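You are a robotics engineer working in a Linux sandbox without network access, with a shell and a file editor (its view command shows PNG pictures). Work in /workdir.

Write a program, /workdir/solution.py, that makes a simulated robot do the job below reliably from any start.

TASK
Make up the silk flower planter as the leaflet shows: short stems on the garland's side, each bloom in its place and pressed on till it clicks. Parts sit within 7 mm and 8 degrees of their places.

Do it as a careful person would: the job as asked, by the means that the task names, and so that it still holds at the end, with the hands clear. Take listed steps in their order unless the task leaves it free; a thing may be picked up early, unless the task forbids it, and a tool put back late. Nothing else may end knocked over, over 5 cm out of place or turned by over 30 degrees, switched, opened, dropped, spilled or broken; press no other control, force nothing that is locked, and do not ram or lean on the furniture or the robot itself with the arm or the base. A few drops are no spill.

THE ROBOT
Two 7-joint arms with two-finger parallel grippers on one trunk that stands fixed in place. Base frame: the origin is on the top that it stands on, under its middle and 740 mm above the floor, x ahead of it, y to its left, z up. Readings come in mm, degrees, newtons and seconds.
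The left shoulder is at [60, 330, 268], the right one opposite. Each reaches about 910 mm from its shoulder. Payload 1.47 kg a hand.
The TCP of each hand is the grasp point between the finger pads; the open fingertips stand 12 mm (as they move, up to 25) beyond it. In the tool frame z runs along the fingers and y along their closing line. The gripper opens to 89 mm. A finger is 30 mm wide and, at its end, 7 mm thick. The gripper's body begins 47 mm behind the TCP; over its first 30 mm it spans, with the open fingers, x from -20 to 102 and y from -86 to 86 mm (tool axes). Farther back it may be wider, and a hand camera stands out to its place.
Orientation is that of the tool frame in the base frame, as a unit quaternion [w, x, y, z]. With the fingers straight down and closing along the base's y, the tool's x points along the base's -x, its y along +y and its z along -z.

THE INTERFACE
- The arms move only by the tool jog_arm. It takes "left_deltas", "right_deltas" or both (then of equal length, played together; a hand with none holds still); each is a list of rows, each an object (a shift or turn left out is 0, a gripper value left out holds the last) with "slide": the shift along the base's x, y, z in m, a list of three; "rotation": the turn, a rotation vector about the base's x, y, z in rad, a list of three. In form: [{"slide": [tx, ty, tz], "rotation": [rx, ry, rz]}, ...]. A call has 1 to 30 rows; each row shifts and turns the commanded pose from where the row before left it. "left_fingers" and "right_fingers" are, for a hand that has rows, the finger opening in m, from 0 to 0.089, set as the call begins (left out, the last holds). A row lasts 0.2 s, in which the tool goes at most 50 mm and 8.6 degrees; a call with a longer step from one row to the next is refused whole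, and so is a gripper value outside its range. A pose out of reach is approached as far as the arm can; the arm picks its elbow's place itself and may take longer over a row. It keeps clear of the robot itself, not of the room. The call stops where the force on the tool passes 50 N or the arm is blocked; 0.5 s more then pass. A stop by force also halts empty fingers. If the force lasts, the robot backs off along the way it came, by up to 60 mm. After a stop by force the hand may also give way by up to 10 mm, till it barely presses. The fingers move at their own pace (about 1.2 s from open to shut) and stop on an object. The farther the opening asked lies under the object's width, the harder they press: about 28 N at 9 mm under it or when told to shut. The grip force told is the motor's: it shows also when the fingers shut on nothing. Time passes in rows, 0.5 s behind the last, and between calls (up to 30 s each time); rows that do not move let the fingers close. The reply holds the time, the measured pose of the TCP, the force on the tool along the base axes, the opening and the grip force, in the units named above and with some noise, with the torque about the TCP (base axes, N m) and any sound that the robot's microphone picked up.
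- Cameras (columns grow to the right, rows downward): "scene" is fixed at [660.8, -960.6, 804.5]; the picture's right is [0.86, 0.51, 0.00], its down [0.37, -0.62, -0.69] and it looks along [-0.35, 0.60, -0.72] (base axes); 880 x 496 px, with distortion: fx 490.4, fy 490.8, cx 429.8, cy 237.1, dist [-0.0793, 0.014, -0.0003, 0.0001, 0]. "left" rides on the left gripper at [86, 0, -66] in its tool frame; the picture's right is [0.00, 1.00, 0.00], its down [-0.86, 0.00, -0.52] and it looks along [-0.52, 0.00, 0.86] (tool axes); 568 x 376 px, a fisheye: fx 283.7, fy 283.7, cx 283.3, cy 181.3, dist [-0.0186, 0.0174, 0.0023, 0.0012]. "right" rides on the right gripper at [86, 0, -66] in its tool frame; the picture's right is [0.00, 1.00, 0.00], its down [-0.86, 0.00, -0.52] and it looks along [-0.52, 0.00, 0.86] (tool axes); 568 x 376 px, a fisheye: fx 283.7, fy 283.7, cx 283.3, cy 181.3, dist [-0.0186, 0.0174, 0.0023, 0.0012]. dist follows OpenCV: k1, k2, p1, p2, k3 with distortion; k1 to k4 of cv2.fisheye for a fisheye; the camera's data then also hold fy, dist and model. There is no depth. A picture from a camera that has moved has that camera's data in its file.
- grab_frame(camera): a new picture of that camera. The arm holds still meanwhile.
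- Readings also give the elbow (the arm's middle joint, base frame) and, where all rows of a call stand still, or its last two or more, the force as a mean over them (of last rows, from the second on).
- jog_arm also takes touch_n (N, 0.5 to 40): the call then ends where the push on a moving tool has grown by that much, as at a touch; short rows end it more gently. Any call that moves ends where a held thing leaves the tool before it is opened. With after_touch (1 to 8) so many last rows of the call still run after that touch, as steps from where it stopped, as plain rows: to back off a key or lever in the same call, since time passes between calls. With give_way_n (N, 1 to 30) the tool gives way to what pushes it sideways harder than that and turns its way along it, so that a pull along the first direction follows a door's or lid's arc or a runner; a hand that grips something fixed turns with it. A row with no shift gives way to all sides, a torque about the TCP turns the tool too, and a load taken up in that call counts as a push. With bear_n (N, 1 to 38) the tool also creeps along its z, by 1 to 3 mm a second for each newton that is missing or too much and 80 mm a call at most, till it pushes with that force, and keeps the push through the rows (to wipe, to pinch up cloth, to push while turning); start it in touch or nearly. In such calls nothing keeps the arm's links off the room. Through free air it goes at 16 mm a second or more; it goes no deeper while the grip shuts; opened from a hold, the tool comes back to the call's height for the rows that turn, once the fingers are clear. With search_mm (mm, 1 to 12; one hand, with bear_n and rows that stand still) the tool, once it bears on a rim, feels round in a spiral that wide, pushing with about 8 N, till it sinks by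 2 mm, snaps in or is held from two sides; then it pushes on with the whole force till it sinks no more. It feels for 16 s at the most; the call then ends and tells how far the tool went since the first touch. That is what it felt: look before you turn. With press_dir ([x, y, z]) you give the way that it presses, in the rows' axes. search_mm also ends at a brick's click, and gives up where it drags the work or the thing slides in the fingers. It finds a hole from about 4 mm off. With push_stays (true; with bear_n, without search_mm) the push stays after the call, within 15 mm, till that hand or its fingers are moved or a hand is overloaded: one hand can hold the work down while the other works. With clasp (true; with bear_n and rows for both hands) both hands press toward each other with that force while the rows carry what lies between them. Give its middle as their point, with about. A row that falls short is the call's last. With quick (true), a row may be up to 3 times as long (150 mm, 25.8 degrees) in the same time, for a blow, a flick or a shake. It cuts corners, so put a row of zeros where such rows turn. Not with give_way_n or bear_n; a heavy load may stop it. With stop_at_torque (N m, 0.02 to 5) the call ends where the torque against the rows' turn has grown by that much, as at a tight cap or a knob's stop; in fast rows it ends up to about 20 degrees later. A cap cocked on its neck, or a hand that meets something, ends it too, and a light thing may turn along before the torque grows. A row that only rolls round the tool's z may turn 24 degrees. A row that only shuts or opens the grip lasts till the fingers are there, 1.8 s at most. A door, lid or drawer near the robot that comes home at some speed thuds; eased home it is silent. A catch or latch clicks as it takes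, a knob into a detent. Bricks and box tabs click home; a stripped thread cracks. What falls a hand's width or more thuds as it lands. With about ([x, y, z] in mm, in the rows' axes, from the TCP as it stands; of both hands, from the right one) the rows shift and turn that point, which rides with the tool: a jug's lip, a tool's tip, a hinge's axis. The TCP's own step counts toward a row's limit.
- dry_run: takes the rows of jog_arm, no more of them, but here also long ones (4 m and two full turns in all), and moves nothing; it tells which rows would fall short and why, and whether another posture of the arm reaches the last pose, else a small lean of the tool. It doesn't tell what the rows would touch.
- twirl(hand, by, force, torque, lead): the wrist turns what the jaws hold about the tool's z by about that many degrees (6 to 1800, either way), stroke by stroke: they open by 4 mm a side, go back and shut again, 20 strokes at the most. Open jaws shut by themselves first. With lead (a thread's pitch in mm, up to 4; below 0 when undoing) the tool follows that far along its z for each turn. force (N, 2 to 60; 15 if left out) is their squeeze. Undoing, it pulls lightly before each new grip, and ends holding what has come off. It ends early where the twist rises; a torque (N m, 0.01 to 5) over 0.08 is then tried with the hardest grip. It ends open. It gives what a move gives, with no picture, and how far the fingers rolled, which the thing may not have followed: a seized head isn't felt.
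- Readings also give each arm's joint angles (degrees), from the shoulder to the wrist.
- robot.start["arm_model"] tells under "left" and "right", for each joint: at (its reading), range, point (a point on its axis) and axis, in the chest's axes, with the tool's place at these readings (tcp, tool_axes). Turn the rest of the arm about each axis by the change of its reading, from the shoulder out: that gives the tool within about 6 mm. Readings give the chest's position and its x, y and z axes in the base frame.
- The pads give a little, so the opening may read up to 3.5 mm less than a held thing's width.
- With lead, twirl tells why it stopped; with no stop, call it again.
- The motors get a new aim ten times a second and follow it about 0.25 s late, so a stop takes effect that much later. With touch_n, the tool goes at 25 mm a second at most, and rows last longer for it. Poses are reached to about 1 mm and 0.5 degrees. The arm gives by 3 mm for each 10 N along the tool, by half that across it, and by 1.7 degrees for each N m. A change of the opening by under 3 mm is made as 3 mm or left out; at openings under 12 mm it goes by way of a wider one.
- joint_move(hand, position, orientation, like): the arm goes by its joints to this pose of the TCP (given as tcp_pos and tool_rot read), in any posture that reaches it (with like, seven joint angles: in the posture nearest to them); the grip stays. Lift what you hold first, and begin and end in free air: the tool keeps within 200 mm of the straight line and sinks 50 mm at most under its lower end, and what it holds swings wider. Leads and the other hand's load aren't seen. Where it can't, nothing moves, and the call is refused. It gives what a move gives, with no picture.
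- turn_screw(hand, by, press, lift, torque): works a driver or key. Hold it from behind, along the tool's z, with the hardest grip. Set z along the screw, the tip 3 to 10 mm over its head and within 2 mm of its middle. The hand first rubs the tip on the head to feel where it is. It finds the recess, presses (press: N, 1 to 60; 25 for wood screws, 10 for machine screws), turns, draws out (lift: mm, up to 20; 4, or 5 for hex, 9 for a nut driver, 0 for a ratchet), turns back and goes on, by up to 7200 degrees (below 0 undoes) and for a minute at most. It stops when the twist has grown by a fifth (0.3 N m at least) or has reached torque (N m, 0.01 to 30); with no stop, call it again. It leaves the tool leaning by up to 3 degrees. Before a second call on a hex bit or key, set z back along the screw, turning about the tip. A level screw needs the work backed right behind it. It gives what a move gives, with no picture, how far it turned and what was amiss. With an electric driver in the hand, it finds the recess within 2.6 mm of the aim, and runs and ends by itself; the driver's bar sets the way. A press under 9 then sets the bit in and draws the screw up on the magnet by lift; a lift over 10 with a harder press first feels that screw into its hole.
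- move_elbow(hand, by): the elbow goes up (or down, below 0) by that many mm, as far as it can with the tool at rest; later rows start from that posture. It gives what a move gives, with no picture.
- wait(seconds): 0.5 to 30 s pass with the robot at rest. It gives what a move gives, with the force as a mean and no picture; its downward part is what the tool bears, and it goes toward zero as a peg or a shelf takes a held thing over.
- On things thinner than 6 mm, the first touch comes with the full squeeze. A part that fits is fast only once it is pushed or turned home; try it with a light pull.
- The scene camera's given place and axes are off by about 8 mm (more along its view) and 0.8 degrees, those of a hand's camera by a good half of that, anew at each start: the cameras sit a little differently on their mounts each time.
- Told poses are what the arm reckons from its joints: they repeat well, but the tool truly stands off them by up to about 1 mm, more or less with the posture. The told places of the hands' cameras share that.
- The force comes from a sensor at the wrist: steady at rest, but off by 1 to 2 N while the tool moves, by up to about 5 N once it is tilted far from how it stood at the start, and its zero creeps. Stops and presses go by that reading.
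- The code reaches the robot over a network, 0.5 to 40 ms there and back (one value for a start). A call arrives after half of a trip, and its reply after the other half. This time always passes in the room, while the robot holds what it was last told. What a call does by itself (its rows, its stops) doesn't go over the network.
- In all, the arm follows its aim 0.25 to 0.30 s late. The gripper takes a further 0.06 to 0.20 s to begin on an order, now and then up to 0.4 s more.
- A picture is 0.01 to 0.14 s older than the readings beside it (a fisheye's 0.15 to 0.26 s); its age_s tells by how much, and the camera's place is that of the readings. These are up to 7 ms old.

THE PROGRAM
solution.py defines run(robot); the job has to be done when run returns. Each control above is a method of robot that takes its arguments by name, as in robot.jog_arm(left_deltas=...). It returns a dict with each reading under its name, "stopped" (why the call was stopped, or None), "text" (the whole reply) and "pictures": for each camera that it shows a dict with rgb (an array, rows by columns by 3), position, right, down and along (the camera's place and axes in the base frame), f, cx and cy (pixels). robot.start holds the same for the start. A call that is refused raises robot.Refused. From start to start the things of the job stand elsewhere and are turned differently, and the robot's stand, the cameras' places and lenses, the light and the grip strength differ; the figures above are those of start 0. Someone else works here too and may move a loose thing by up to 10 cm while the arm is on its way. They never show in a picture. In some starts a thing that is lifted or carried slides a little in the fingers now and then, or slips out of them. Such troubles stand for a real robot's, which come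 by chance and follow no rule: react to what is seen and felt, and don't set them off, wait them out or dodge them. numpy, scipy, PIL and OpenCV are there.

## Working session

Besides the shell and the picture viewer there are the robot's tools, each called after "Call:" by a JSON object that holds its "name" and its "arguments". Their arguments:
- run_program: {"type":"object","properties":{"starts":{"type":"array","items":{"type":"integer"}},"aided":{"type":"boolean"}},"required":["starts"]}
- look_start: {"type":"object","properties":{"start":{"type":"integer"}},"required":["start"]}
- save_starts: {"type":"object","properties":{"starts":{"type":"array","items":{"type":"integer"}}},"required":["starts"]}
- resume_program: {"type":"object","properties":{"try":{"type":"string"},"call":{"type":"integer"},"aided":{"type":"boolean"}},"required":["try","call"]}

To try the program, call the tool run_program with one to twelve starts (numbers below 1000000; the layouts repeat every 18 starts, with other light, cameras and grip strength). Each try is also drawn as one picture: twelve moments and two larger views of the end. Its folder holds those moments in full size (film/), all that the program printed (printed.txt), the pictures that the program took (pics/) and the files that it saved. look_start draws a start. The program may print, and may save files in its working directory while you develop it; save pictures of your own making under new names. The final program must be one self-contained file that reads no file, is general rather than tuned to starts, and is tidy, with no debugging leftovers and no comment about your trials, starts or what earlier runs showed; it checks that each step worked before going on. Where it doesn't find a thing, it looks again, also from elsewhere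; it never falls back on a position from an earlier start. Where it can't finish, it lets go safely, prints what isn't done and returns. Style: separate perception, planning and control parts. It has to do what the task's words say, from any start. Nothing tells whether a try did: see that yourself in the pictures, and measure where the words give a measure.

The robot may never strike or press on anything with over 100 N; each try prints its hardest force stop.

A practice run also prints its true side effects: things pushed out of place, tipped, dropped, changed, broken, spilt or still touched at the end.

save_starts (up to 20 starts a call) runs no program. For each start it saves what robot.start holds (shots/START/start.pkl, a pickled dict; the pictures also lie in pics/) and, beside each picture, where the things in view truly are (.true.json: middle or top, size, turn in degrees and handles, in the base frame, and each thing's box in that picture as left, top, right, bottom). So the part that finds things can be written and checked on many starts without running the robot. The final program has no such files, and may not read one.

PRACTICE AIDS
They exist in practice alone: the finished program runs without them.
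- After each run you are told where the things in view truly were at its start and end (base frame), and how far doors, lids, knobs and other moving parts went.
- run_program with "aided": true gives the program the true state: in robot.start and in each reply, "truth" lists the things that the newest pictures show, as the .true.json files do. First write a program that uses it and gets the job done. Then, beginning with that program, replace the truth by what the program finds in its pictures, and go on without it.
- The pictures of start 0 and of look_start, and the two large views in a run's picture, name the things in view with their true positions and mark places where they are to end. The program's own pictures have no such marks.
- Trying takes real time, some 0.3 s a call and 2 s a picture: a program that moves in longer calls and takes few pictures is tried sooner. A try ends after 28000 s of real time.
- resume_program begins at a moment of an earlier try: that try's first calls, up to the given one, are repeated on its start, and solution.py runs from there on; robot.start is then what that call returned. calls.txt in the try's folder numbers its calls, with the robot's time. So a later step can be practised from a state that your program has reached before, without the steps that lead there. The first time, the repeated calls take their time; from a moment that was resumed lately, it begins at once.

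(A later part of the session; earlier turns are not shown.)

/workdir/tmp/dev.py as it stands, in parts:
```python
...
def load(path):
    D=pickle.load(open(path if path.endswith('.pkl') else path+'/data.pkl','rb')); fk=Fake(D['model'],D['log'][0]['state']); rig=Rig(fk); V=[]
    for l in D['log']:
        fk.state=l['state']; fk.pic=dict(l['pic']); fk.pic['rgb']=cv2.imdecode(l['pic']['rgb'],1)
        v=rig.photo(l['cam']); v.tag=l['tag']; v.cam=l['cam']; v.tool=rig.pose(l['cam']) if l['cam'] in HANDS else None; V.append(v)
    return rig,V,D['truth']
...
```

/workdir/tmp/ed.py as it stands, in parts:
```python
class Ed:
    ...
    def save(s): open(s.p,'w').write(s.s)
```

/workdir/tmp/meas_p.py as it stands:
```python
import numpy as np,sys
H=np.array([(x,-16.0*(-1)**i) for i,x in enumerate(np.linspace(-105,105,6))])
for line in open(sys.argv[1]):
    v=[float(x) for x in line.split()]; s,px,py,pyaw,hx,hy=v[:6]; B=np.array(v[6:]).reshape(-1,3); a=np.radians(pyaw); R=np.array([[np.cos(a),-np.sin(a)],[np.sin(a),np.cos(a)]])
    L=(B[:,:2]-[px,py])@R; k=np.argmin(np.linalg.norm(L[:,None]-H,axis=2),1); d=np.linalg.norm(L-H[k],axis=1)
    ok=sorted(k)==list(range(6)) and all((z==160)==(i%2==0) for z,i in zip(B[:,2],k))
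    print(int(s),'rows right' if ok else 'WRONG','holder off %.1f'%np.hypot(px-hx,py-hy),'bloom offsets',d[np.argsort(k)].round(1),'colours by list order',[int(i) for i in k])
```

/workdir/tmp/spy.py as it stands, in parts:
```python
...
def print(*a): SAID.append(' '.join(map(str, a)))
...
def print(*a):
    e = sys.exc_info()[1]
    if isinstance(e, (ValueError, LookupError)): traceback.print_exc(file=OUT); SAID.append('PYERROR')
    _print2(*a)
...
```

Call:
{"name": "run_program", "arguments": {"starts": [168,169,170,171,172,173,174,175,176,177,178,179]}}

```text
start 168: the program ran to its end; ended at 986 s after 654 calls; force stops 0; side effects: none; picture: runs/068_start168/film.png
truly, at the start (base frame, mm): garland planter middle [380.0, -290.0, 26.0], turned -45.0 degrees; stem holder middle [445.0, -233.0, 31.0], turned -43.0 degrees; short stem middle [92.0, -223.0, 12.0], turned -27.0 degrees; long stem middle [384.0, -37.0, 11.0], turned -50.0 degrees; short stem middle [206.0, -352.0, 12.0], turned 162.0 degrees; long stem middle [570.0, -189.0, 8.0], turned 82.0 degrees; short stem middle [335.0, -422.0, 12.0], turned -121.0 degrees; long stem middle [334.0, 68.0, 11.0], turned 32.0 degrees; silk bloom middle [724.0, -484.0, 20.0], turned 125.0 degrees; silk bloom middle [561.0, -383.0, 30.0], turned 163.0 degrees; silk bloom middle [652.0, -577.0, 20.0], turned -100.0 degrees; silk bloom middle [447.0, -512.0, 20.0], turned -30.0 degrees; silk bloom middle [499.0, -564.0, 20.0], turned 171.0 degrees; silk bloom middle [567.0, -627.0, 20.0], turned -72.0 degrees; stem block middle [202.0, -103.0, 18.0], turned -45.0 degrees; planter leaflet middle [666.0, -73.0, 133.0], turned -38.0 degrees
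truly, at the end (base frame, mm): garland planter middle [381.0, -290.0, 26.0], turned -45.0 degrees; stem holder middle [381.0, -289.0, 39.0], turned -45.0 degrees; short stem middle [353.0, -282.0, 87.0], turned 102.0 degrees; long stem middle [345.0, -237.0, 115.0], turned -121.0 degrees; short stem middle [295.0, -230.0, 87.0], turned -101.0 degrees; long stem middle [403.0, -291.0, 115.0], turned 150.0 degrees; short stem middle [415.0, -341.0, 87.0], turned 70.0 degrees; long stem middle [461.0, -352.0, 115.0], turned 169.0 degrees; silk bloom middle [414.0, -345.0, 160.0], turned -90.0 degrees; silk bloom middle [465.0, -353.0, 215.0], turned 140.0 degrees; silk bloom middle [353.0, -288.0, 160.0], turned -130.0 degrees; silk bloom middle [407.0, -294.0, 215.0], turned -16.0 degrees; silk bloom middle [295.0, -225.0, 160.0], turned -7.0 degrees; silk bloom middle [347.0, -234.0, 215.0], turned -123.0 degrees
The planter is made up.

start 169: the program ran to its end; ended at 1209 s after 787 calls; force stops 0; side effects: none; picture: runs/068_start169/film.png
truly, at the start (base frame, mm): garland planter middle [339.0, 269.0, 26.0], turned -135.0 degrees; stem holder middle [381.0, 45.0, 31.0], turned -132.0 degrees; short stem middle [393.0, 519.0, 12.0], turned -85.0 degrees; long stem middle [466.0, 232.0, 11.0], turned 43.0 degrees; short stem middle [676.0, 281.0, 12.0], turned -69.0 degrees; long stem middle [404.0, 197.0, 11.0], turned 51.0 degrees; short stem middle [293.0, 370.0, 12.0], turned -146.0 degrees; long stem middle [472.0, 569.0, 11.0], turned 59.0 degrees; silk bloom middle [80.0, 158.0, 20.0], turned 125.0 degrees; silk bloom middle [211.0, 128.0, 30.0], turned -156.0 degrees; silk bloom middle [45.0, 86.0, 20.0], turned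 -74.0 degrees; silk bloom middle [164.0, 223.0, 20.0], turned -49.0 degrees; silk bloom middle [247.0, 287.0, 20.0], turned 76.0 degrees; silk bloom middle [148.0, -79.0, 20.0], turned -141.0 degrees; stem block middle [534.0, 435.0, 18.0], turned -135.0 degrees; planter leaflet middle [634.0, 45.0, 133.0], turned -141.0 degrees
truly, at the end (base frame, mm): garland planter middle [339.0, 269.0, 26.0], turned -135.0 degrees; stem holder middle [338.0, 268.0, 39.0], turned -135.0 degrees; short stem middle [342.0, 290.0, 87.0], turned -80.0 degrees; long stem middle [272.0, 184.0, 115.0], turned 152.0 degrees; short stem middle [402.0, 348.0, 87.0], turned -84.0 degrees; long stem middle [333.0, 246.0, 115.0], turned 93.0 degrees; short stem middle [283.0, 231.0, 87.0], turned -79.0 degrees; long stem middle [391.0, 301.0, 115.0], turned -177.0 degrees; silk bloom middle [401.0, 353.0, 160.0], turned -107.0 degrees; silk bloom middle [278.0, 181.0, 215.0], turned -109.0 degrees; silk bloom middle [341.0, 295.0, 160.0], turned 54.0 degrees; silk bloom middle [334.0, 242.0, 215.0], turned 41.0 degrees; silk bloom middle [282.0, 236.0, 160.0], turned -121.0 degrees; silk bloom middle [398.0, 300.0, 215.0], turned -72.0 degrees
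Trouble: the holder's holes are not where they were seen.
Trouble: the fingers closed to 34 mm on the yellow bloom.
The planter is made up.

start 170: the program ran to its end; ended at 1080 s after 702 calls; force stops 0; side effects: none; picture: runs/068_start170/film.png
truly, at the start (base frame, mm): garland planter middle [368.0, -297.0, 26.0], turned -45.0 degrees; stem holder middle [448.0, -250.0, 31.0], turned 135.0 degrees; short stem middle [289.0, 4.0, 12.0], turned 16.0 degrees; long stem middle [195.0, 83.0, 11.0], turned -1.0 degrees; short stem middle [360.0, -75.0, 12.0], turned -45.0 degrees; long stem middle [248.0, -349.0, 8.0], turned -72.0 degrees; short stem middle [106.0, -223.0, 12.0], turned -63.0 degrees; long stem middle [518.0, -173.0, 11.0], turned -23.0 degrees; silk bloom middle [549.0, -602.0, 20.0], turned 162.0 degrees; silk bloom middle [491.0, -437.0, 30.0], turned 139.0 degrees; silk bloom middle [623.0, -530.0, 30.0], turned -148.0 degrees; silk bloom middle [327.0, -402.0, 17.0], turned 56.0 degrees; silk bloom middle [652.0, -392.0, 20.0], turned 142.0 degrees; silk bloom middle [619.0, -289.0, 20.0], turned -30.0 degrees; planter leaflet middle [573.0, 0.0, 133.0], turned -46.0 degrees; stem block middle [202.0, -103.0, 18.0], turned -45.0 degrees
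truly, at the end (base frame, mm): garland planter middle [368.0, -297.0, 26.0], turned -45.0 degrees; stem holder middle [368.0, -297.0, 39.0], turned 135.0 degrees; short stem middle [343.0, -290.0, 87.0], turned 81.0 degrees; long stem middle [449.0, -360.0, 115.0], turned 170.0 degrees; short stem middle [401.0, -350.0, 87.0], turned 78.0 degrees; long stem middle [333.0, -238.0, 115.0], turned 132.0 degrees; short stem middle [282.0, -239.0, 87.0], turned -96.0 degrees; long stem middle [390.0, -304.0, 115.0], turned -150.0 degrees; silk bloom middle [282.0, -235.0, 160.0], turned 24.0 degrees; silk bloom middle [339.0, -241.0, 215.0], turned 168.0 degrees; silk bloom middle [342.0, -294.0, 160.0], turned 26.0 degrees; silk bloom middle [394.0, -302.0, 215.0], turned 8.0 degrees; silk bloom middle [399.0, -356.0, 160.0], turned -96.0 degrees; silk bloom middle [453.0, -360.0, 215.0], turned 32.0 degrees
Trouble: the fingers came to a stop 18 mm short of the short stem.
The planter is made up.

start 171: the program ran to its end; ended at 964 s after 632 calls; force stops 0; side effects: none; picture: runs/068_start171/film.png
truly, at the start (base frame, mm): garland planter middle [278.0, -348.0, 26.0], turned 68.0 degrees; stem holder middle [475.0, -244.0, 31.0], turned -43.0 degrees; short stem middle [115.0, -69.0, 66.0], turned -43.0 degrees; long stem middle [133.0, 89.0, 11.0], turned 4.0 degrees; short stem middle [141.0, -208.0, 12.0], turned -65.0 degrees; long stem middle [298.0, 39.0, 8.0], turned -117.0 degrees; short stem middle [205.0, -154.0, 66.0], turned -43.0 degrees; long stem middle [342.0, 20.0, 11.0], turned -144.0 degrees; silk bloom middle [636.0, -368.0, 20.0], turned 147.0 degrees; silk bloom middle [393.0, -444.0, 20.0], turned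 -118.0 degrees; silk bloom middle [513.0, -463.0, 30.0], turned -88.0 degrees; silk bloom middle [509.0, -594.0, 20.0], turned 7.0 degrees; silk bloom middle [697.0, -493.0, 20.0], turned -160.0 degrees; silk bloom middle [670.0, -584.0, 20.0], turned -106.0 degrees; planter leaflet middle [622.0, -35.0, 133.0], turned -49.0 degrees; bloom board middle [582.0, -502.0, 12.0], turned -50.0 degrees
truly, at the end (base frame, mm): garland planter middle [279.0, -348.0, 26.0], turned 68.0 degrees; stem holder middle [278.0, -349.0, 39.0], turned -112.0 degrees; short stem middle [282.0, -378.0, 87.0], turned -122.0 degrees; long stem middle [297.0, -247.0, 115.0], turned -167.0 degrees; short stem middle [252.0, -450.0, 87.0], turned 124.0 degrees; long stem middle [236.0, -404.0, 115.0], turned -143.0 degrees; short stem middle [314.0, -301.0, 87.0], turned -114.0 degrees; long stem middle [269.0, -328.0, 115.0], turned -126.0 degrees; silk bloom middle [256.0, -455.0, 160.0], turned 156.0 degrees; silk bloom middle [302.0, -246.0, 215.0], turned -42.0 degrees; silk bloom middle [285.0, -374.0, 160.0], turned -118.0 degrees; silk bloom middle [272.0, -324.0, 215.0], turned -23.0 degrees; silk bloom middle [316.0, -297.0, 160.0], turned 95.0 degrees; silk bloom middle [239.0, -401.0, 215.0], turned 105.0 degrees
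The planter is made up.

start 172: the program ran to its end; ended at 1155 s after 769 calls; force stops 0; side effects: none; picture: runs/068_start172/film.png
truly, at the start (base frame, mm): garland planter middle [339.0, 269.0, 26.0], turned -135.0 degrees; stem holder middle [417.0, 191.0, 31.0], turned -135.0 degrees; short stem middle [316.0, 448.0, 12.0], turned 91.0 degrees; long stem middle [597.0, 453.0, 94.0], turned -135.0 degrees; short stem middle [705.0, 389.0, 9.0], turned -16.0 degrees; long stem middle [539.0, 329.0, 8.0], turned -84.0 degrees; short stem middle [481.0, 593.0, 12.0], turned -94.0 degrees; long stem middle [441.0, 108.0, 11.0], turned 19.0 degrees; silk bloom middle [184.0, 59.0, 30.0], turned -7.0 degrees; silk bloom middle [330.0, 35.0, 20.0], turned -175.0 degrees; silk bloom middle [88.0, 163.0, 20.0], turned 173.0 degrees; silk bloom middle [262.0, 334.0, 20.0], turned -32.0 degrees; silk bloom middle [239.0, -16.0, 20.0], turned 128.0 degrees; silk bloom middle [97.0, 1.0, 30.0], turned 150.0 degrees; stem block middle [534.0, 435.0, 18.0], turned -135.0 degrees; planter leaflet middle [643.0, 68.0, 133.0], turned -134.0 degrees
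truly, at the end (base frame, mm): garland planter middle [338.0, 269.0, 26.0], turned -135.0 degrees; stem holder middle [338.0, 270.0, 39.0], turned -135.0 degrees; short stem middle [400.0, 351.0, 87.0], turned -102.0 degrees; long stem middle [333.0, 248.0, 115.0], turned 102.0 degrees; short stem middle [279.0, 233.0, 87.0], turned -124.0 degrees; long stem middle [270.0, 187.0, 115.0], turned 146.0 degrees; short stem middle [342.0, 292.0, 87.0], turned -78.0 degrees; long stem middle [389.0, 304.0, 115.0], turned 169.0 degrees; silk bloom middle [400.0, 355.0, 160.0], turned 142.0 degrees; silk bloom middle [393.0, 303.0, 215.0], turned -110.0 degrees; silk bloom middle [342.0, 298.0, 160.0], turned -36.0 degrees; silk bloom middle [334.0, 244.0, 215.0], turned -124.0 degrees; silk bloom middle [281.0, 237.0, 160.0], turned -138.0 degrees; silk bloom middle [274.0, 184.0, 215.0], turned 151.0 degrees
Trouble: the purple bloom does not click.
The planter is made up.

start 173: the program ran to its end; ended at 984 s after 631 calls; force stops 0; side effects: none; picture: runs/068_start173/film.png
truly, at the start (base frame, mm): garland planter middle [393.0, -293.0, 26.0], turned -46.0 degrees; stem holder middle [451.0, -214.0, 31.0], turned -41.0 degrees; short stem middle [91.0, -205.0, 12.0], turned -75.0 degrees; long stem middle [187.0, 34.0, 11.0], turned -173.0 degrees; short stem middle [384.0, -32.0, 12.0], turned 54.0 degrees; long stem middle [234.0, -313.0, 11.0], turned -28.0 degrees; short stem middle [226.0, -172.0, 66.0], turned -45.0 degrees; long stem middle [253.0, -43.0, 11.0], turned 126.0 degrees; silk bloom middle [579.0, -624.0, 20.0], turned 15.0 degrees; silk bloom middle [580.0, -380.0, 20.0], turned 94.0 degrees; silk bloom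 middle [390.0, -465.0, 20.0], turned 87.0 degrees; silk bloom middle [292.0, -403.0, 20.0], turned 168.0 degrees; silk bloom middle [677.0, -412.0, 20.0], turned 81.0 degrees; silk bloom middle [648.0, -544.0, 20.0], turned -123.0 degrees; planter leaflet middle [605.0, -36.0, 133.0], turned -45.0 degrees; stem block middle [202.0, -103.0, 18.0], turned -45.0 degrees
truly, at the end (base frame, mm): garland planter middle [394.0, -291.0, 26.0], turned -46.0 degrees; stem holder middle [393.0, -291.0, 39.0], turned -45.0 degrees; short stem middle [308.0, -232.0, 87.0], turned -82.0 degrees; long stem middle [355.0, -236.0, 115.0], turned -166.0 degrees; short stem middle [427.0, -345.0, 87.0], turned 57.0 degrees; long stem middle [473.0, -355.0, 115.0], turned -176.0 degrees; short stem middle [363.0, -286.0, 87.0], turned 154.0 degrees; long stem middle [415.0, -298.0, 115.0], turned -139.0 degrees; silk bloom middle [307.0, -227.0, 160.0], turned -97.0 degrees; silk bloom middle [359.0, -235.0, 215.0], turned 80.0 degrees; silk bloom middle [367.0, -288.0, 160.0], turned -40.0 degrees; silk bloom middle [419.0, -295.0, 215.0], turned -116.0 degrees; silk bloom middle [424.0, -350.0, 160.0], turned -149.0 degrees; silk bloom middle [478.0, -355.0, 215.0], turned -43.0 degrees
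The planter is made up.

start 174: the program ran to its end; ended at 1006 s after 650 calls; force stops 0; side effects: none; picture: runs/068_start174/film.png
truly, at the start (base frame, mm): garland planter middle [343.0, 252.0, 26.0], turned -138.0 degrees; stem holder middle [425.0, 188.0, 31.0], turned -136.0 degrees; short stem middle [419.0, 555.0, 12.0], turned 134.0 degrees; long stem middle [597.0, 453.0, 94.0], turned -135.0 degrees; short stem middle [681.0, 527.0, 12.0], turned -15.0 degrees; long stem middle [617.0, 337.0, 8.0], turned -40.0 degrees; short stem middle [344.0, 410.0, 12.0], turned -171.0 degrees; long stem middle [649.0, 329.0, 13.0], turned 50.0 degrees; silk bloom middle [342.0, 18.0, 20.0], turned 142.0 degrees; silk bloom middle [209.0, 245.0, 20.0], turned -130.0 degrees; silk bloom middle [292.0, 61.0, 20.0], turned 131.0 degrees; silk bloom middle [249.0, -40.0, 20.0], turned 56.0 degrees; silk bloom middle [78.0, 124.0, 20.0], turned -2.0 degrees; silk bloom middle [121.0, 201.0, 20.0], turned 90.0 degrees; stem block middle [534.0, 435.0, 18.0], turned -135.0 degrees; planter leaflet middle [673.0, 108.0, 133.0], turned -146.0 degrees
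truly, at the end (base frame, mm): garland planter middle [345.0, 251.0, 26.0], turned -139.0 degrees; stem holder middle [343.0, 251.0, 39.0], turned -139.0 degrees; short stem middle [410.0, 327.0, 87.0], turned -107.0 degrees; long stem middle [402.0, 276.0, 115.0], turned -80.0 degrees; short stem middle [347.0, 274.0, 87.0], turned -101.0 degrees; long stem middle [276.0, 175.0, 115.0], turned 75.0 degrees; short stem middle [285.0, 218.0, 87.0], turned -83.0 degrees; long stem middle [334.0, 229.0, 115.0], turned 150.0 degrees; silk bloom middle [412.0, 332.0, 160.0], turned -66.0 degrees; silk bloom middle [401.0, 281.0, 215.0], turned -61.0 degrees; silk bloom middle [347.0, 279.0, 160.0], turned -56.0 degrees; silk bloom middle [338.0, 229.0, 215.0], turned 93.0 degrees; silk bloom middle [284.0, 222.0, 160.0], turned -179.0 degrees; silk bloom middle [274.0, 171.0, 215.0], turned 113.0 degrees
The planter is made up.

start 175: the program ran to its end; ended at 964 s after 639 calls; force stops 0; side effects: none; picture: runs/068_start175/film.png
truly, at the start (base frame, mm): garland planter middle [368.0, -297.0, 26.0], turned -45.0 degrees; stem holder middle [434.0, -226.0, 31.0], turned -43.0 degrees; short stem middle [255.0, 36.0, 9.0], turned -36.0 degrees; long stem middle [144.0, -135.0, 39.0], turned -135.0 degrees; short stem middle [245.0, -299.0, 12.0], turned -28.0 degrees; long stem middle [336.0, 0.0, 8.0], turned 56.0 degrees; short stem middle [84.0, -201.0, 12.0], turned 130.0 degrees; long stem middle [159.0, -268.0, 8.0], turned -167.0 degrees; silk bloom middle [496.0, -508.0, 20.0], turned 4.0 degrees; silk bloom middle [670.0, -426.0, 20.0], turned 147.0 degrees; silk bloom middle [501.0, -406.0, 30.0], turned 135.0 degrees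; silk bloom middle [343.0, -416.0, 20.0], turned -40.0 degrees; silk bloom middle [558.0, -602.0, 20.0], turned 152.0 degrees; silk bloom middle [581.0, -315.0, 20.0], turned 36.0 degrees; planter leaflet middle [688.0, -118.0, 133.0], turned -37.0 degrees; bloom board middle [569.0, -470.0, 12.0], turned -45.0 degrees
truly, at the end (base frame, mm): garland planter middle [369.0, -296.0, 26.0], turned -45.0 degrees; stem holder middle [368.0, -297.0, 39.0], turned -45.0 degrees; short stem middle [338.0, -290.0, 87.0], turned 148.0 degrees; long stem middle [335.0, -237.0, 115.0], turned 103.0 degrees; short stem middle [401.0, -349.0, 87.0], turned 76.0 degrees; long stem middle [390.0, -299.0, 115.0], turned 150.0 degrees; short stem middle [284.0, -237.0, 87.0], turned -63.0 degrees; long stem middle [450.0, -364.0, 115.0], turned -124.0 degrees; silk bloom middle [398.0, -354.0, 160.0], turned -4.0 degrees; silk bloom middle [453.0, -360.0, 215.0], turned 42.0 degrees; silk bloom middle [342.0, -293.0, 160.0], turned 75.0 degrees; silk bloom middle [394.0, -301.0, 215.0], turned 27.0 degrees; silk bloom middle [282.0, -233.0, 160.0], turned 21.0 degrees; silk bloom middle [339.0, -243.0, 215.0], turned 31.0 degrees
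The planter is made up.

start 176: the program ran to its end; ended at 1237 s after 758 calls; force stops 0; side effects: none; picture: runs/068_start176/film.png
truly, at the start (base frame, mm): garland planter middle [389.0, -307.0, 26.0], turned 134.0 degrees; stem holder middle [384.0, -104.0, 31.0], turned -60.0 degrees; short stem middle [119.0, -159.0, 9.0], turned 66.0 degrees; long stem middle [18.0, -135.0, 8.0], turned 1.0 degrees; short stem middle [197.0, -390.0, 9.0], turned 155.0 degrees; long stem middle [204.0, 36.0, 11.0], turned 134.0 degrees; short stem middle [250.0, -441.0, 9.0], turned -131.0 degrees; long stem middle [525.0, -227.0, 11.0], turned -167.0 degrees; silk bloom middle [605.0, -636.0, 20.0], turned -89.0 degrees; silk bloom middle [554.0, -313.0, 20.0], turned 154.0 degrees; silk bloom middle [677.0, -414.0, 20.0], turned 78.0 degrees; silk bloom middle [696.0, -499.0, 20.0], turned -46.0 degrees; silk bloom middle [414.0, -465.0, 20.0], turned 61.0 degrees; silk bloom middle [513.0, -468.0, 30.0], turned 105.0 degrees; planter leaflet middle [544.0, 36.0, 133.0], turned -45.0 degrees; stem block middle [202.0, -103.0, 18.0], turned -45.0 degrees
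truly, at the end (base frame, mm): garland planter middle [390.0, -307.0, 26.0], turned 135.0 degrees; stem holder middle [389.0, -308.0, 39.0], turned -45.0 degrees; short stem middle [413.0, -307.0, 87.0], turned 118.0 degrees; long stem middle [305.0, -249.0, 115.0], turned -92.0 degrees; short stem middle [358.0, -256.0, 87.0], turned -58.0 degrees; long stem middle [419.0, -367.0, 115.0], turned -137.0 degrees; short stem middle [473.0, -367.0, 87.0], turned 124.0 degrees; long stem middle [359.0, -302.0, 115.0], turned 149.0 degrees; silk bloom middle [478.0, -372.0, 160.0], turned -179.0 degrees; silk bloom middle [308.0, -243.0, 215.0], turned -167.0 degrees; silk bloom middle [415.0, -311.0, 160.0], turned 34.0 degrees; silk bloom middle [363.0, -304.0, 215.0], turned 123.0 degrees; silk bloom middle [356.0, -252.0, 160.0], turned 173.0 degrees; silk bloom middle [422.0, -364.0, 215.0], turned 137.0 degrees
Trouble: the load has slipped out of the right hand.
Trouble: the load has slipped out of the right hand.
The planter is made up.

start 177: the program ran to its end; ended at 965 s after 627 calls; force stops 0; side effects: none; picture: runs/068_start177/film.png
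truly, at the start (base frame, mm): garland planter middle [331.0, 255.0, 26.0], turned -133.0 degrees; stem holder middle [417.0, 191.0, 31.0], turned -135.0 degrees; short stem middle [539.0, 306.0, 12.0], turned 80.0 degrees; long stem middle [601.0, 279.0, 11.0], turned -147.0 degrees; short stem middle [678.0, 452.0, 9.0], turned 135.0 degrees; long stem middle [646.0, 372.0, 8.0], turned 142.0 degrees; short stem middle [472.0, 556.0, 12.0], turned 31.0 degrees; long stem middle [305.0, 464.0, 11.0], turned -165.0 degrees; silk bloom middle [273.0, 69.0, 20.0], turned -15.0 degrees; silk bloom middle [260.0, -24.0, 20.0], turned 177.0 degrees; silk bloom middle [100.0, -70.0, 20.0], turned -70.0 degrees; silk bloom middle [33.0, 88.0, 20.0], turned -61.0 degrees; silk bloom middle [400.0, 69.0, 20.0], turned 68.0 degrees; silk bloom middle [174.0, 246.0, 20.0], turned -120.0 degrees; planter leaflet middle [580.0, 36.0, 133.0], turned -137.0 degrees; stem block middle [534.0, 435.0, 18.0], turned -135.0 degrees
truly, at the end (base frame, mm): garland planter middle [330.0, 256.0, 26.0], turned -134.0 degrees; stem holder middle [329.0, 256.0, 39.0], turned -133.0 degrees; short stem middle [276.0, 218.0, 87.0], turned -57.0 degrees; long stem middle [381.0, 291.0, 115.0], turned -180.0 degrees; short stem middle [329.0, 279.0, 87.0], turned -122.0 degrees; long stem middle [322.0, 231.0, 115.0], turned 164.0 degrees; short stem middle [390.0, 339.0, 87.0], turned -73.0 degrees; long stem middle [272.0, 172.0, 115.0], turned 51.0 degrees; silk bloom middle [389.0, 343.0, 160.0], turned 99.0 degrees; silk bloom middle [388.0, 292.0, 215.0], turned -130.0 degrees; silk bloom middle [332.0, 285.0, 160.0], turned 115.0 degrees; silk bloom middle [327.0, 230.0, 215.0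], turned -112.0 degrees; silk bloom middle [271.0, 222.0, 160.0], turned 128.0 degrees; silk bloom middle [269.0, 169.0, 215.0], turned -36.0 degrees
The planter is made up.

start 178: the program ran to its end; ended at 1002 s after 671 calls; force stops 0; side effects: none; picture: runs/068_start178/film.png
truly, at the start (base frame, mm): garland planter middle [339.0, 269.0, 26.0], turned -135.0 degrees; stem holder middle [397.0, 185.0, 31.0], turned -134.0 degrees; short stem middle [278.0, 334.0, 12.0], turned 59.0 degrees; long stem middle [438.0, 553.0, 14.0], turned -122.0 degrees; short stem middle [373.0, 547.0, 9.0], turned 12.0 degrees; long stem middle [553.0, 409.0, 94.0], turned -135.0 degrees; short stem middle [529.0, 172.0, 12.0], turned 60.0 degrees; long stem middle [635.0, 329.0, 11.0], turned -170.0 degrees; silk bloom middle [216.0, 126.0, 30.0], turned -132.0 degrees; silk bloom middle [167.0, 226.0, 20.0], turned -55.0 degrees; silk bloom middle [297.0, 38.0, 20.0], turned 66.0 degrees; silk bloom middle [114.0, 148.0, 20.0], turned 129.0 degrees; silk bloom middle [187.0, -61.0, 20.0], turned 58.0 degrees; silk bloom middle [79.0, 81.0, 20.0], turned -78.0 degrees; stem block middle [534.0, 435.0, 18.0], turned -135.0 degrees; bloom board middle [166.0, 67.0, 12.0], turned -135.0 degrees
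truly, at the end (base frame, mm): garland planter middle [336.0, 271.0, 26.0], turned -135.0 degrees; stem holder middle [336.0, 272.0, 39.0], turned -135.0 degrees; short stem middle [281.0, 235.0, 87.0], turned -82.0 degrees; long stem middle [398.0, 304.0, 114.0], turned -7.0 degrees; short stem middle [396.0, 354.0, 87.0], turned -147.0 degrees; long stem middle [332.0, 250.0, 115.0], turned 94.0 degrees; short stem middle [341.0, 293.0, 87.0], turned -83.0 degrees; long stem middle [269.0, 190.0, 115.0], turned 135.0 degrees; silk bloom middle [399.0, 356.0, 160.0], turned 18.0 degrees; silk bloom middle [396.0, 303.0, 215.0], turned 55.0 degrees; silk bloom middle [340.0, 298.0, 160.0], turned 179.0 degrees; silk bloom middle [332.0, 246.0, 215.0], turned 150.0 degrees; silk bloom middle [281.0, 241.0, 160.0], turned -145.0 degrees; silk bloom middle [273.0, 186.0, 215.0], turned -86.0 degrees
Trouble: the fingers came to a stop 9 mm short of the holder.
The planter is made up.

start 179: the program ran to its end; ended at 1182 s after 753 calls; force stops 0; side effects: none; picture: runs/068_start179/film.png
truly, at the start (base frame, mm): garland planter middle [336.0, 252.0, 26.0], turned -132.0 degrees; stem holder middle [417.0, 191.0, 31.0], turned -135.0 degrees; short stem middle [335.0, 515.0, 12.0], turned 144.0 degrees; long stem middle [585.0, 322.0, 11.0], turned 174.0 degrees; short stem middle [628.0, 417.0, 12.0], turned 58.0 degrees; long stem middle [411.0, 575.0, 11.0], turned 44.0 degrees; short stem middle [215.0, 295.0, 12.0], turned 27.0 degrees; long stem middle [483.0, 147.0, 11.0], turned -103.0 degrees; silk bloom middle [129.0, 176.0, 20.0], turned -34.0 degrees; silk bloom middle [125.0, 77.0, 30.0], turned -132.0 degrees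; silk bloom middle [235.0, 20.0, 17.0], turned 10.0 degrees; silk bloom middle [311.0, 1.0, 20.0], turned -72.0 degrees; silk bloom middle [385.0, 52.0, 20.0], turned 116.0 degrees; silk bloom middle [184.0, -65.0, 20.0], turned 123.0 degrees; planter leaflet middle [572.0, 36.0, 133.0], turned -135.0 degrees; stem block middle [534.0, 435.0, 18.0], turned -135.0 degrees
truly, at the end (base frame, mm): garland planter middle [337.0, 252.0, 26.0], turned -133.0 degrees; stem holder middle [337.0, 251.0, 39.0], turned -133.0 degrees; short stem middle [340.0, 272.0, 87.0], turned -79.0 degrees; long stem middle [275.0, 166.0, 115.0], turned 143.0 degrees; short stem middle [281.0, 212.0, 87.0], turned -111.0 degrees; long stem middle [330.0, 226.0, 115.0], turned 153.0 degrees; short stem middle [396.0, 335.0, 87.0], turned -100.0 degrees; long stem middle [388.0, 288.0, 115.0], turned 158.0 degrees; silk bloom middle [283.0, 216.0, 160.0], turned 147.0 degrees; silk bloom middle [282.0, 164.0, 215.0], turned -164.0 degrees; silk bloom middle [339.0, 277.0, 160.0], turned -35.0 degrees; silk bloom middle [334.0, 224.0, 215.0], turned -4.0 degrees; silk bloom middle [399.0, 341.0, 160.0], turned -3.0 degrees; silk bloom middle [395.0, 286.0, 215.0], turned 180.0 degrees
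Trouble: the load has slipped out of the left hand.
Trouble: the load has slipped out of the left hand.
The planter is made up.
```

```bash
cd /workdir; cat > tmp/b068.txt <<'E'
168 381 -290 -45 381 -289 414 -345 160 465 -353 215 353 -288 160 407 -294 215 295 -225 160 347 -234 215
169 339 269 -135 338 268 401 353 160 278 181 215 341 295 160 334 242 215 282 236 160 398 300 215
170 368 -297 -45 368 -297 282 -235 160 339 -241 215 342 -294 160 394 -302 215 399 -356 160 453 -360 215
171 279 -348 68 278 -349 256 -455 160 302 -246 215 285 -374 160 272 -324 215 316 -297 160 239 -401 215
172 338 269 -135 338 270 400 355 160 393 303 215 342 298 160 334 244 215 281 237 160 274 184 215
173 394 -291 -46 393 -291 307 -227 160 359 -235 215 367 -288 160 419 -295 215 424 -350 160 478 -355 215
174 345 251 -139 343 251 412 332 160 401 281 215 347 279 160 338 229 215 284 222 160 274 171 215
175 369 -296 -45 368 -297 398 -354 160 453 -360 215 342 -293 160 394 -301 215 282 -233 160 339 -243 215
176 390 -307 135 389 -308 478 -372 160 308 -243 215 415 -311 160 363 -304 215 356 -252 160 422 -364 215
177 330 256 -134 329 256 389 343 160 388 292 215 332 285 160 327 230 215 271 222 160 269 169 215
178 336 271 -135 336 272 399 356 160 396 303 215 340 298 160 332 246 215 281 241 160 273 186 215
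179 337 252 -133 337 251 283 216 160 282 164 215 339 277 160 334 224 215 399 341 160 395 286 215
E
python3 tmp/meas_p.py tmp/b068.txt; ls runs/068_start168 runs/068_start168/film; for s in $(seq 168 179); do echo == $s; cat runs/068_start$s/printed.txt; done; md5sum solution.py
```

```text
168 rows right holder off 1.0 bloom offsets [2.1 0.8 2.4 0.5 0.9 1.6] colours by list order [4, 5, 2, 3, 0, 1]
169 rows right holder off 1.4 bloom offsets [1.8 3.9 1.5 1.7 1.2 3.1] colours by list order [0, 5, 2, 3, 4, 1]
170 rows right holder off 0.0 bloom offsets [1.  4.2 0.6 1.5 3.9 0.6] colours by list order [0, 1, 2, 3, 4, 5]
171 rows right holder off 1.4 bloom offsets [3.9 1.7 1.1 1.5 2.  2. ] colours by list order [0, 5, 2, 3, 4, 1]
172 rows right holder off 1.0 bloom offsets [1.  1.2 2.9 1.3 1.7 1.2] colours by list order [0, 1, 2, 3, 4, 5]
173 rows right holder off 1.0 bloom offsets [2.6 2.8 1.3 1.1 3.4 0.6] colours by list order [0, 1, 2, 3, 4, 5]
174 rows right holder off 2.0 bloom offsets [1.7 2.2 4.  4.2 3.  2.4] colours by list order [0, 1, 2, 3, 4, 5]
175 rows right holder off 1.4 bloom offsets [1.4 4.3 1.  1.9 4.7 1.9] colours by list order [4, 5, 2, 3, 0, 1]
176 rows right holder off 1.4 bloom offsets [3.2 1.7 1.3 1.  1.2 3.7] colours by list order [0, 5, 2, 3, 4, 1]
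177 rows right holder off 1.0 bloom offsets [2.5 3.3 3.  0.2 3.7 0.6] colours by list order [0, 1, 2, 3, 4, 5]
178 rows right holder off 1.0 bloom offsets [0.6 4.3 1.  1.3 3.3 0.6] colours by list order [0, 1, 2, 3, 4, 5]
179 rows right holder off 1.0 bloom offsets [2.5 3.5 1.4 1.8 1.1 4.9] colours by list order [4, 5, 2, 3, 0, 1]
runs/068_start168:
calls.txt
film
film.png
pics
printed.txt
solution.py

runs/068_start168/film:
00_0s.png
01_31s.png
02_78s.png
03_118s.png
04_167s.png
05_237s.png
06_335s.png
07_463s.png
08_639s.png
09_748s.png
10_875s.png
11_986s.png
== 168
The planter is made up.
== 169
Trouble: the holder's holes are not where they were seen.
Trouble: the fingers closed to 34 mm on the yellow bloom.
The planter is made up.
== 170
Trouble: the fingers came to a stop 18 mm short of the short stem.
The planter is made up.
== 171
The planter is made up.
== 172
Trouble: the purple bloom does not click.
The planter is made up.
== 173
The planter is made up.
== 174
The planter is made up.
== 175
The planter is made up.
== 176
Trouble: the load has slipped out of the right hand.
Trouble: the load has slipped out of the right hand.
The planter is made up.
== 177
The planter is made up.
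== 178
Trouble: the fingers came to a stop 9 mm short of the holder.
The planter is made up.
== 179
Trouble: the load has slipped out of the left hand.
Trouble: the load has slipped out of the left hand.
The planter is made up.
4c6cb7b4d415471ab0ad869d5805625b  solution.py
```

View /workdir/runs/068_start176/film.png

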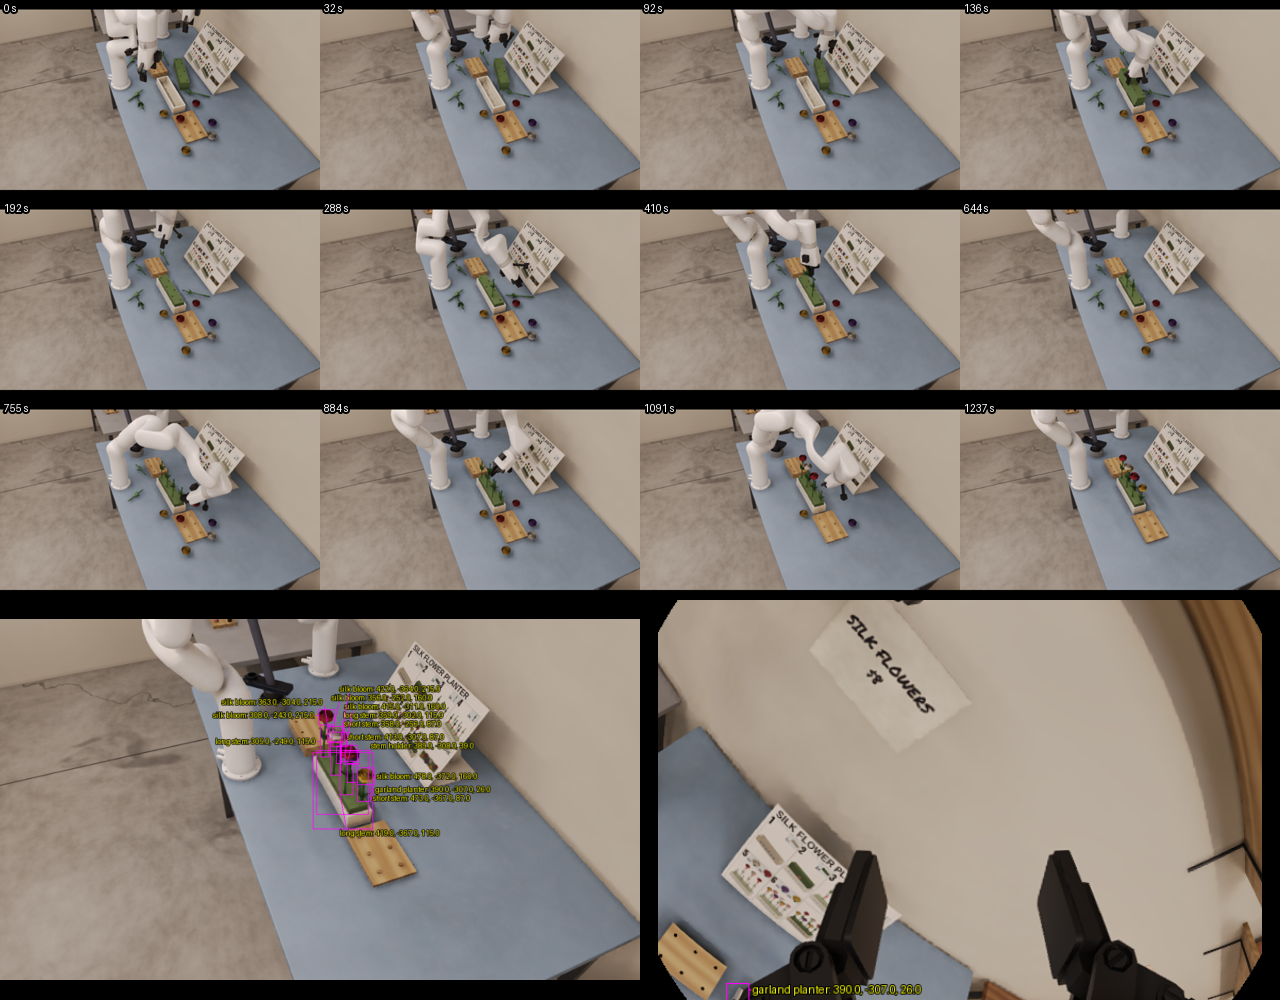

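```bash
cd /workdir; ls runs/068_start168/pics | tail -5; cat src/b_kit.py | head -70; python3 - <<'E'
from PIL import Image, ImageDraw
import glob
im=Image.open(sorted(glob.glob('runs/068_start168/film/*.png'))[-1]); print(im.size)
W=Image.new('RGB',(4*440,3*372))
import json,numpy as np
P={168:(381,-290),169:(339,269),170:(368,-297),171:(279,-348),172:(338,269),173:(394,-291),174:(345,251),175:(369,-296),176:(390,-307),177:(330,256),178:(336,271),179:(337,252)}
for i,s in enumerate(range(168,180)):
    f=sorted(glob.glob(f'runs/068_start{s}/film/*.png'))[-1]
    im=Image.open(f).convert('RGB')
    j=sorted(glob.glob(f'runs/068_start{s}/pics/*scene*.json'))
    c=json.load(open(j[0]))
    if i==0: print(c, j[0])
    c=c.get('camera',c)
    try:
        d=np.array([*P[s],120.])-np.array(c['position']); z=d@np.array(c['along']); f0=c.get('f',c.get('fx'))
        u=c['cx']+f0*(d@np.array(c['right']))/z; v=c['cy']+f0*(d@np.array(c['down']))/z
        k=im.size[0]/880; u*=k; v*=k
        w=95*k; h=80*k
        crop=im.crop((int(u-w),int(v-h),int(u+w),int(v+h))).resize((440,372),Image.LANCZOS)
    except Exception as e:
        print(e); crop=im.resize((440,372))
    ImageDraw.Draw(crop).text((5,5),str(s),fill=(255,255,0))
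    W.paste(crop,((i%4)*440,(i//4)*372))
W.save('tmp/ends068.png')
E
```

```text
684_right.png
702_right.json
702_right.png
707_right.json
707_right.png
# The kit. Boxes are length, width and height; their frame stands under their middle, x along them.
SIZES = {"planter": (270.0, 76.0, 52.0), "holder": (250.0, 56.0, 62.0), "block": (170.0, 104.0, 36.0),
         "board": (190.0, 125.0, 10.0)}
PLANTER_WALL = 8.0
PLANTER_FLOOR = 8.0
HOLES = np.array([(x, -16.0 * (-1) ** i, SIZES["holder"][2]) for i, x in enumerate(np.linspace(-105, 105, 6))])
HOLE_DEPTH = 45.0
LEAFLET = np.array([420.0, 297.0])
LEAFLET_LEAN = 27.0
STEM_LENGTH = {"long": 179.0, "short": 124.0}
STEM_FOOT = 48.0
PIN = 9.0
BLOOMS = ("red", "white", "yellow", "purple")
BLOOM_HEIGHT = 40.0
BLOOM_WIDTH = 44.0
BLOOM_WAIST = 27.0
UPRIGHT, ON_ITS_SIDE, UPSIDE_DOWN = 0, 52, 180
BLOOM_RESTS = {UPRIGHT: BLOOM_WAIST, ON_ITS_SIDE: 20.5, UPSIDE_DOWN: 13.0}  # the waist's height, by lean
SOCKET = [(0, 5.5), (9, 5.5)]
PETALS = [(9.5, 7), (12, 13), (18, 19), (25, 21.5), (33, 21), (39, 14)]

# What the leaflet shows, step by step: the part for each hole. The holder's -y is the garland's side.
STEPS = [{None: "holder"}, {1: "long", 3: "long", 5: "long"}, {0: "short", 2: "short", 4: "short"},
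         {1: "red", 3: "white", 5: "red"}, {0: "yellow", 2: "purple", 4: "yellow"}]

# Colour classes, one bit each. A pixel with none shows nothing that can be told.
TABLE, WHITE, WOOD, OLIVE, GREEN, RED, YELLOW, PURPLE = (1 << bit for bit in range(8))
PALE, BACKGROUND = WHITE | WOOD, TABLE | WHITE | WOOD
COLOURS = {"planter": PALE, "holder": OLIVE | GREEN, "block": PALE, "board": PALE, "leaflet": 255 ^ TABLE,
           "long": GREEN, "short": GREEN, "red": RED, "white": WHITE, "yellow": YELLOW, "purple": PURPLE}


class Box:
    def __init__(self, pose, low, high):
        low, high = np.array(low, float), np.array(high, float)
        self.pose, self.half = pose * Pose((low + high) / 2), (high - low) / 2
        reach = np.abs(self.pose.R) @ self.half
        self.bounds = self.pose.p - reach, self.pose.p + reach

    @classmethod
    def standing(cls, pose, size):
        return cls(pose, (-size[0] / 2, -size[1] / 2, 0), (size[0] / 2, size[1] / 2, size[2]))

    def corners(self):
        return self.pose.out(self.half * list(itertools.product((-1, 1), repeat=3)))

    def distance(self, points):
        over = np.abs(self.pose.into(points)) - self.half
        return norm(np.maximum(over, 0)) + np.minimum(over.max(-1), 0)

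    def crossed(self, eye, points):
        """Where the lines of sight to the points enter the box, as shares of their lengths; infinite if never."""
        start = self.pose.into(eye)
        run = self.pose.into(points) - start + 1e-9
        a, b = (-self.half - start) / run, (self.half - start) / run
        enter, leave = np.minimum(a, b).max(-1), np.maximum(a, b).min(-1)
        return np.where((enter < leave) & (leave > 0), enter, np.inf)


class Turned:
    """A solid of revolution, given by its radius along its axis."""

    def __init__(self, foot, axis, outline):
        self.foot, self.axis, self.outline = np.array(foot, float), unit(axis), np.array(outline, float)
        ends = self.foot + np.outer(self.outline[[0, -1], 0], self.axis)
        radius = self.outline[:, 1].max()
        self.bounds = ends.min(0) - radius, ends.max(0) + radius

    def corners(self):
        ring = heading(np.arange(0, 360, 15.0)) @ axes_from(self.axis, (0.36, 0.48, 0.8)).T
(640, 400)
{'position': [680.8, -1105.6, 620.5], 'right': [0.9319, 0.3628, 0.0], 'down': [0.2025, -0.5201, -0.8298], 'along': [-0.3011, 0.7732, -0.5581], 'f': 588.2, 'cx': 429.8, 'cy': 237.1, 'fy': 588.6, 'dist': [-0.0793, 0.014, -0.0003, 0.0001, 0], 'model': 'radial', 'age_s': 0.107} runs/068_start168/pics/000_scene.json
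```

View /workdir/tmp/ends068.png

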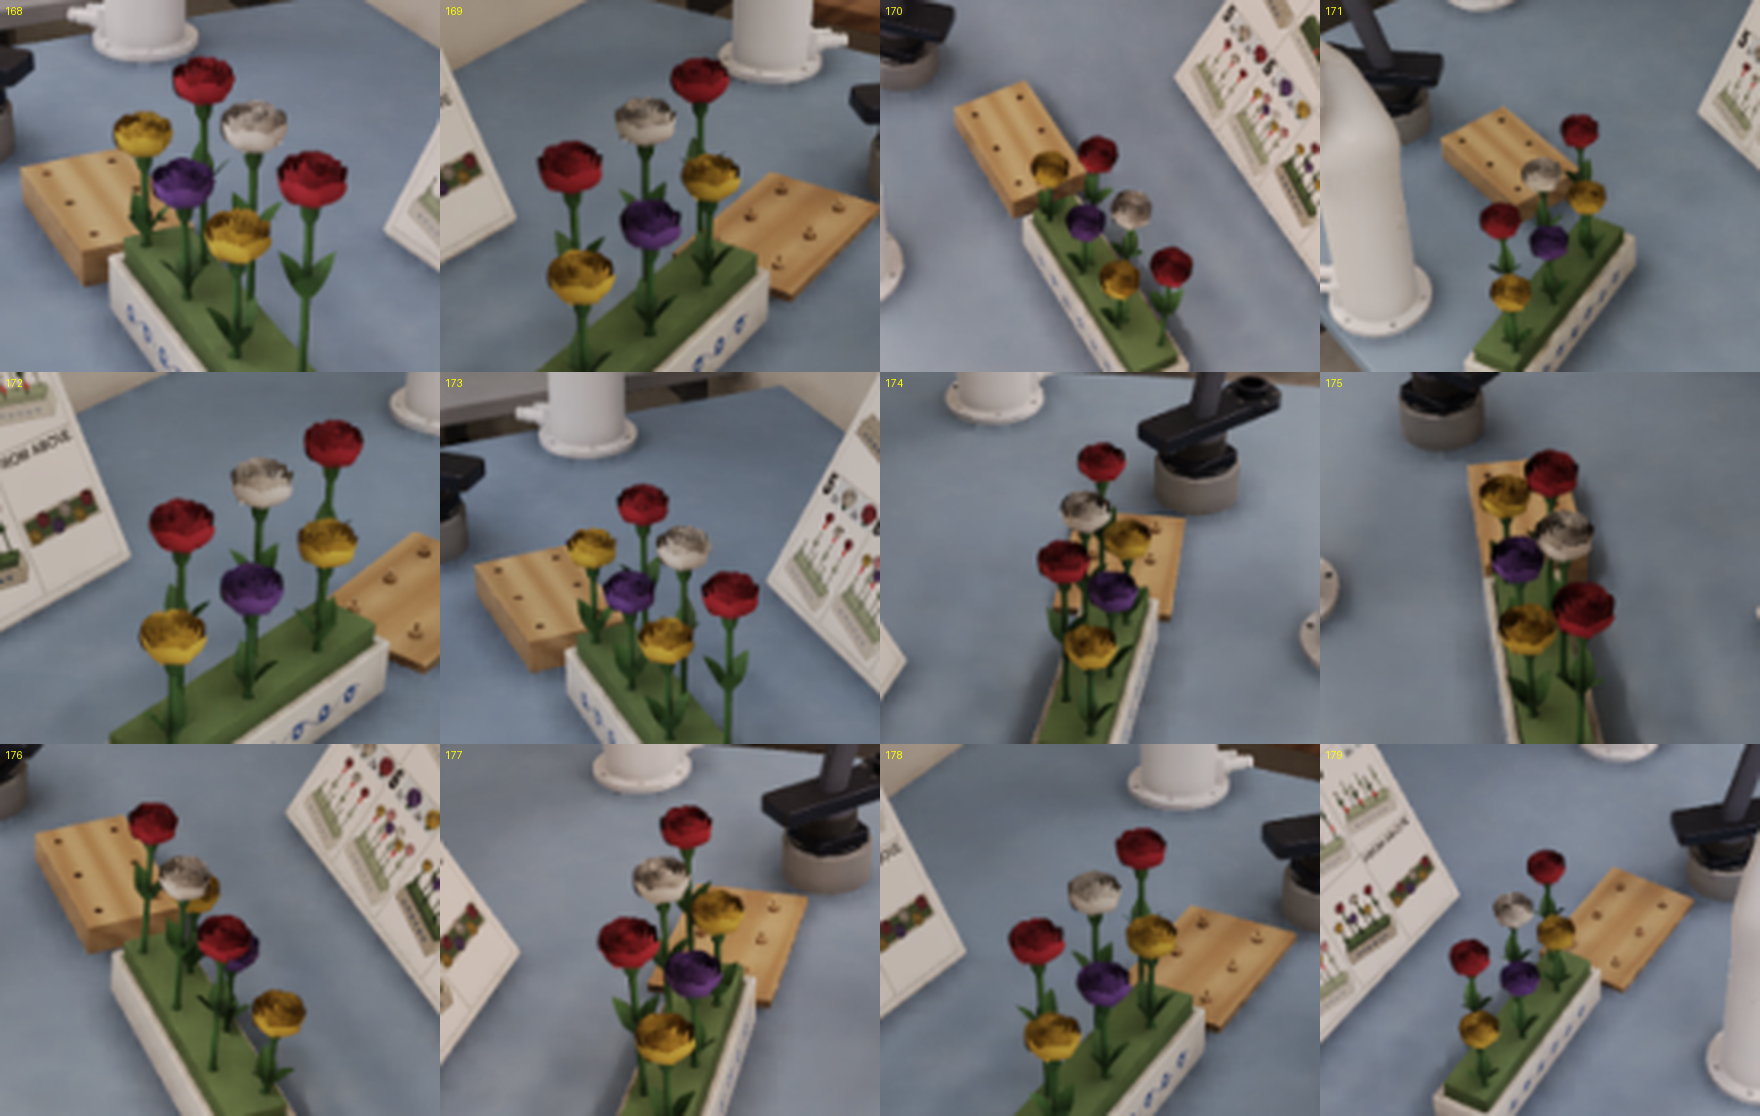

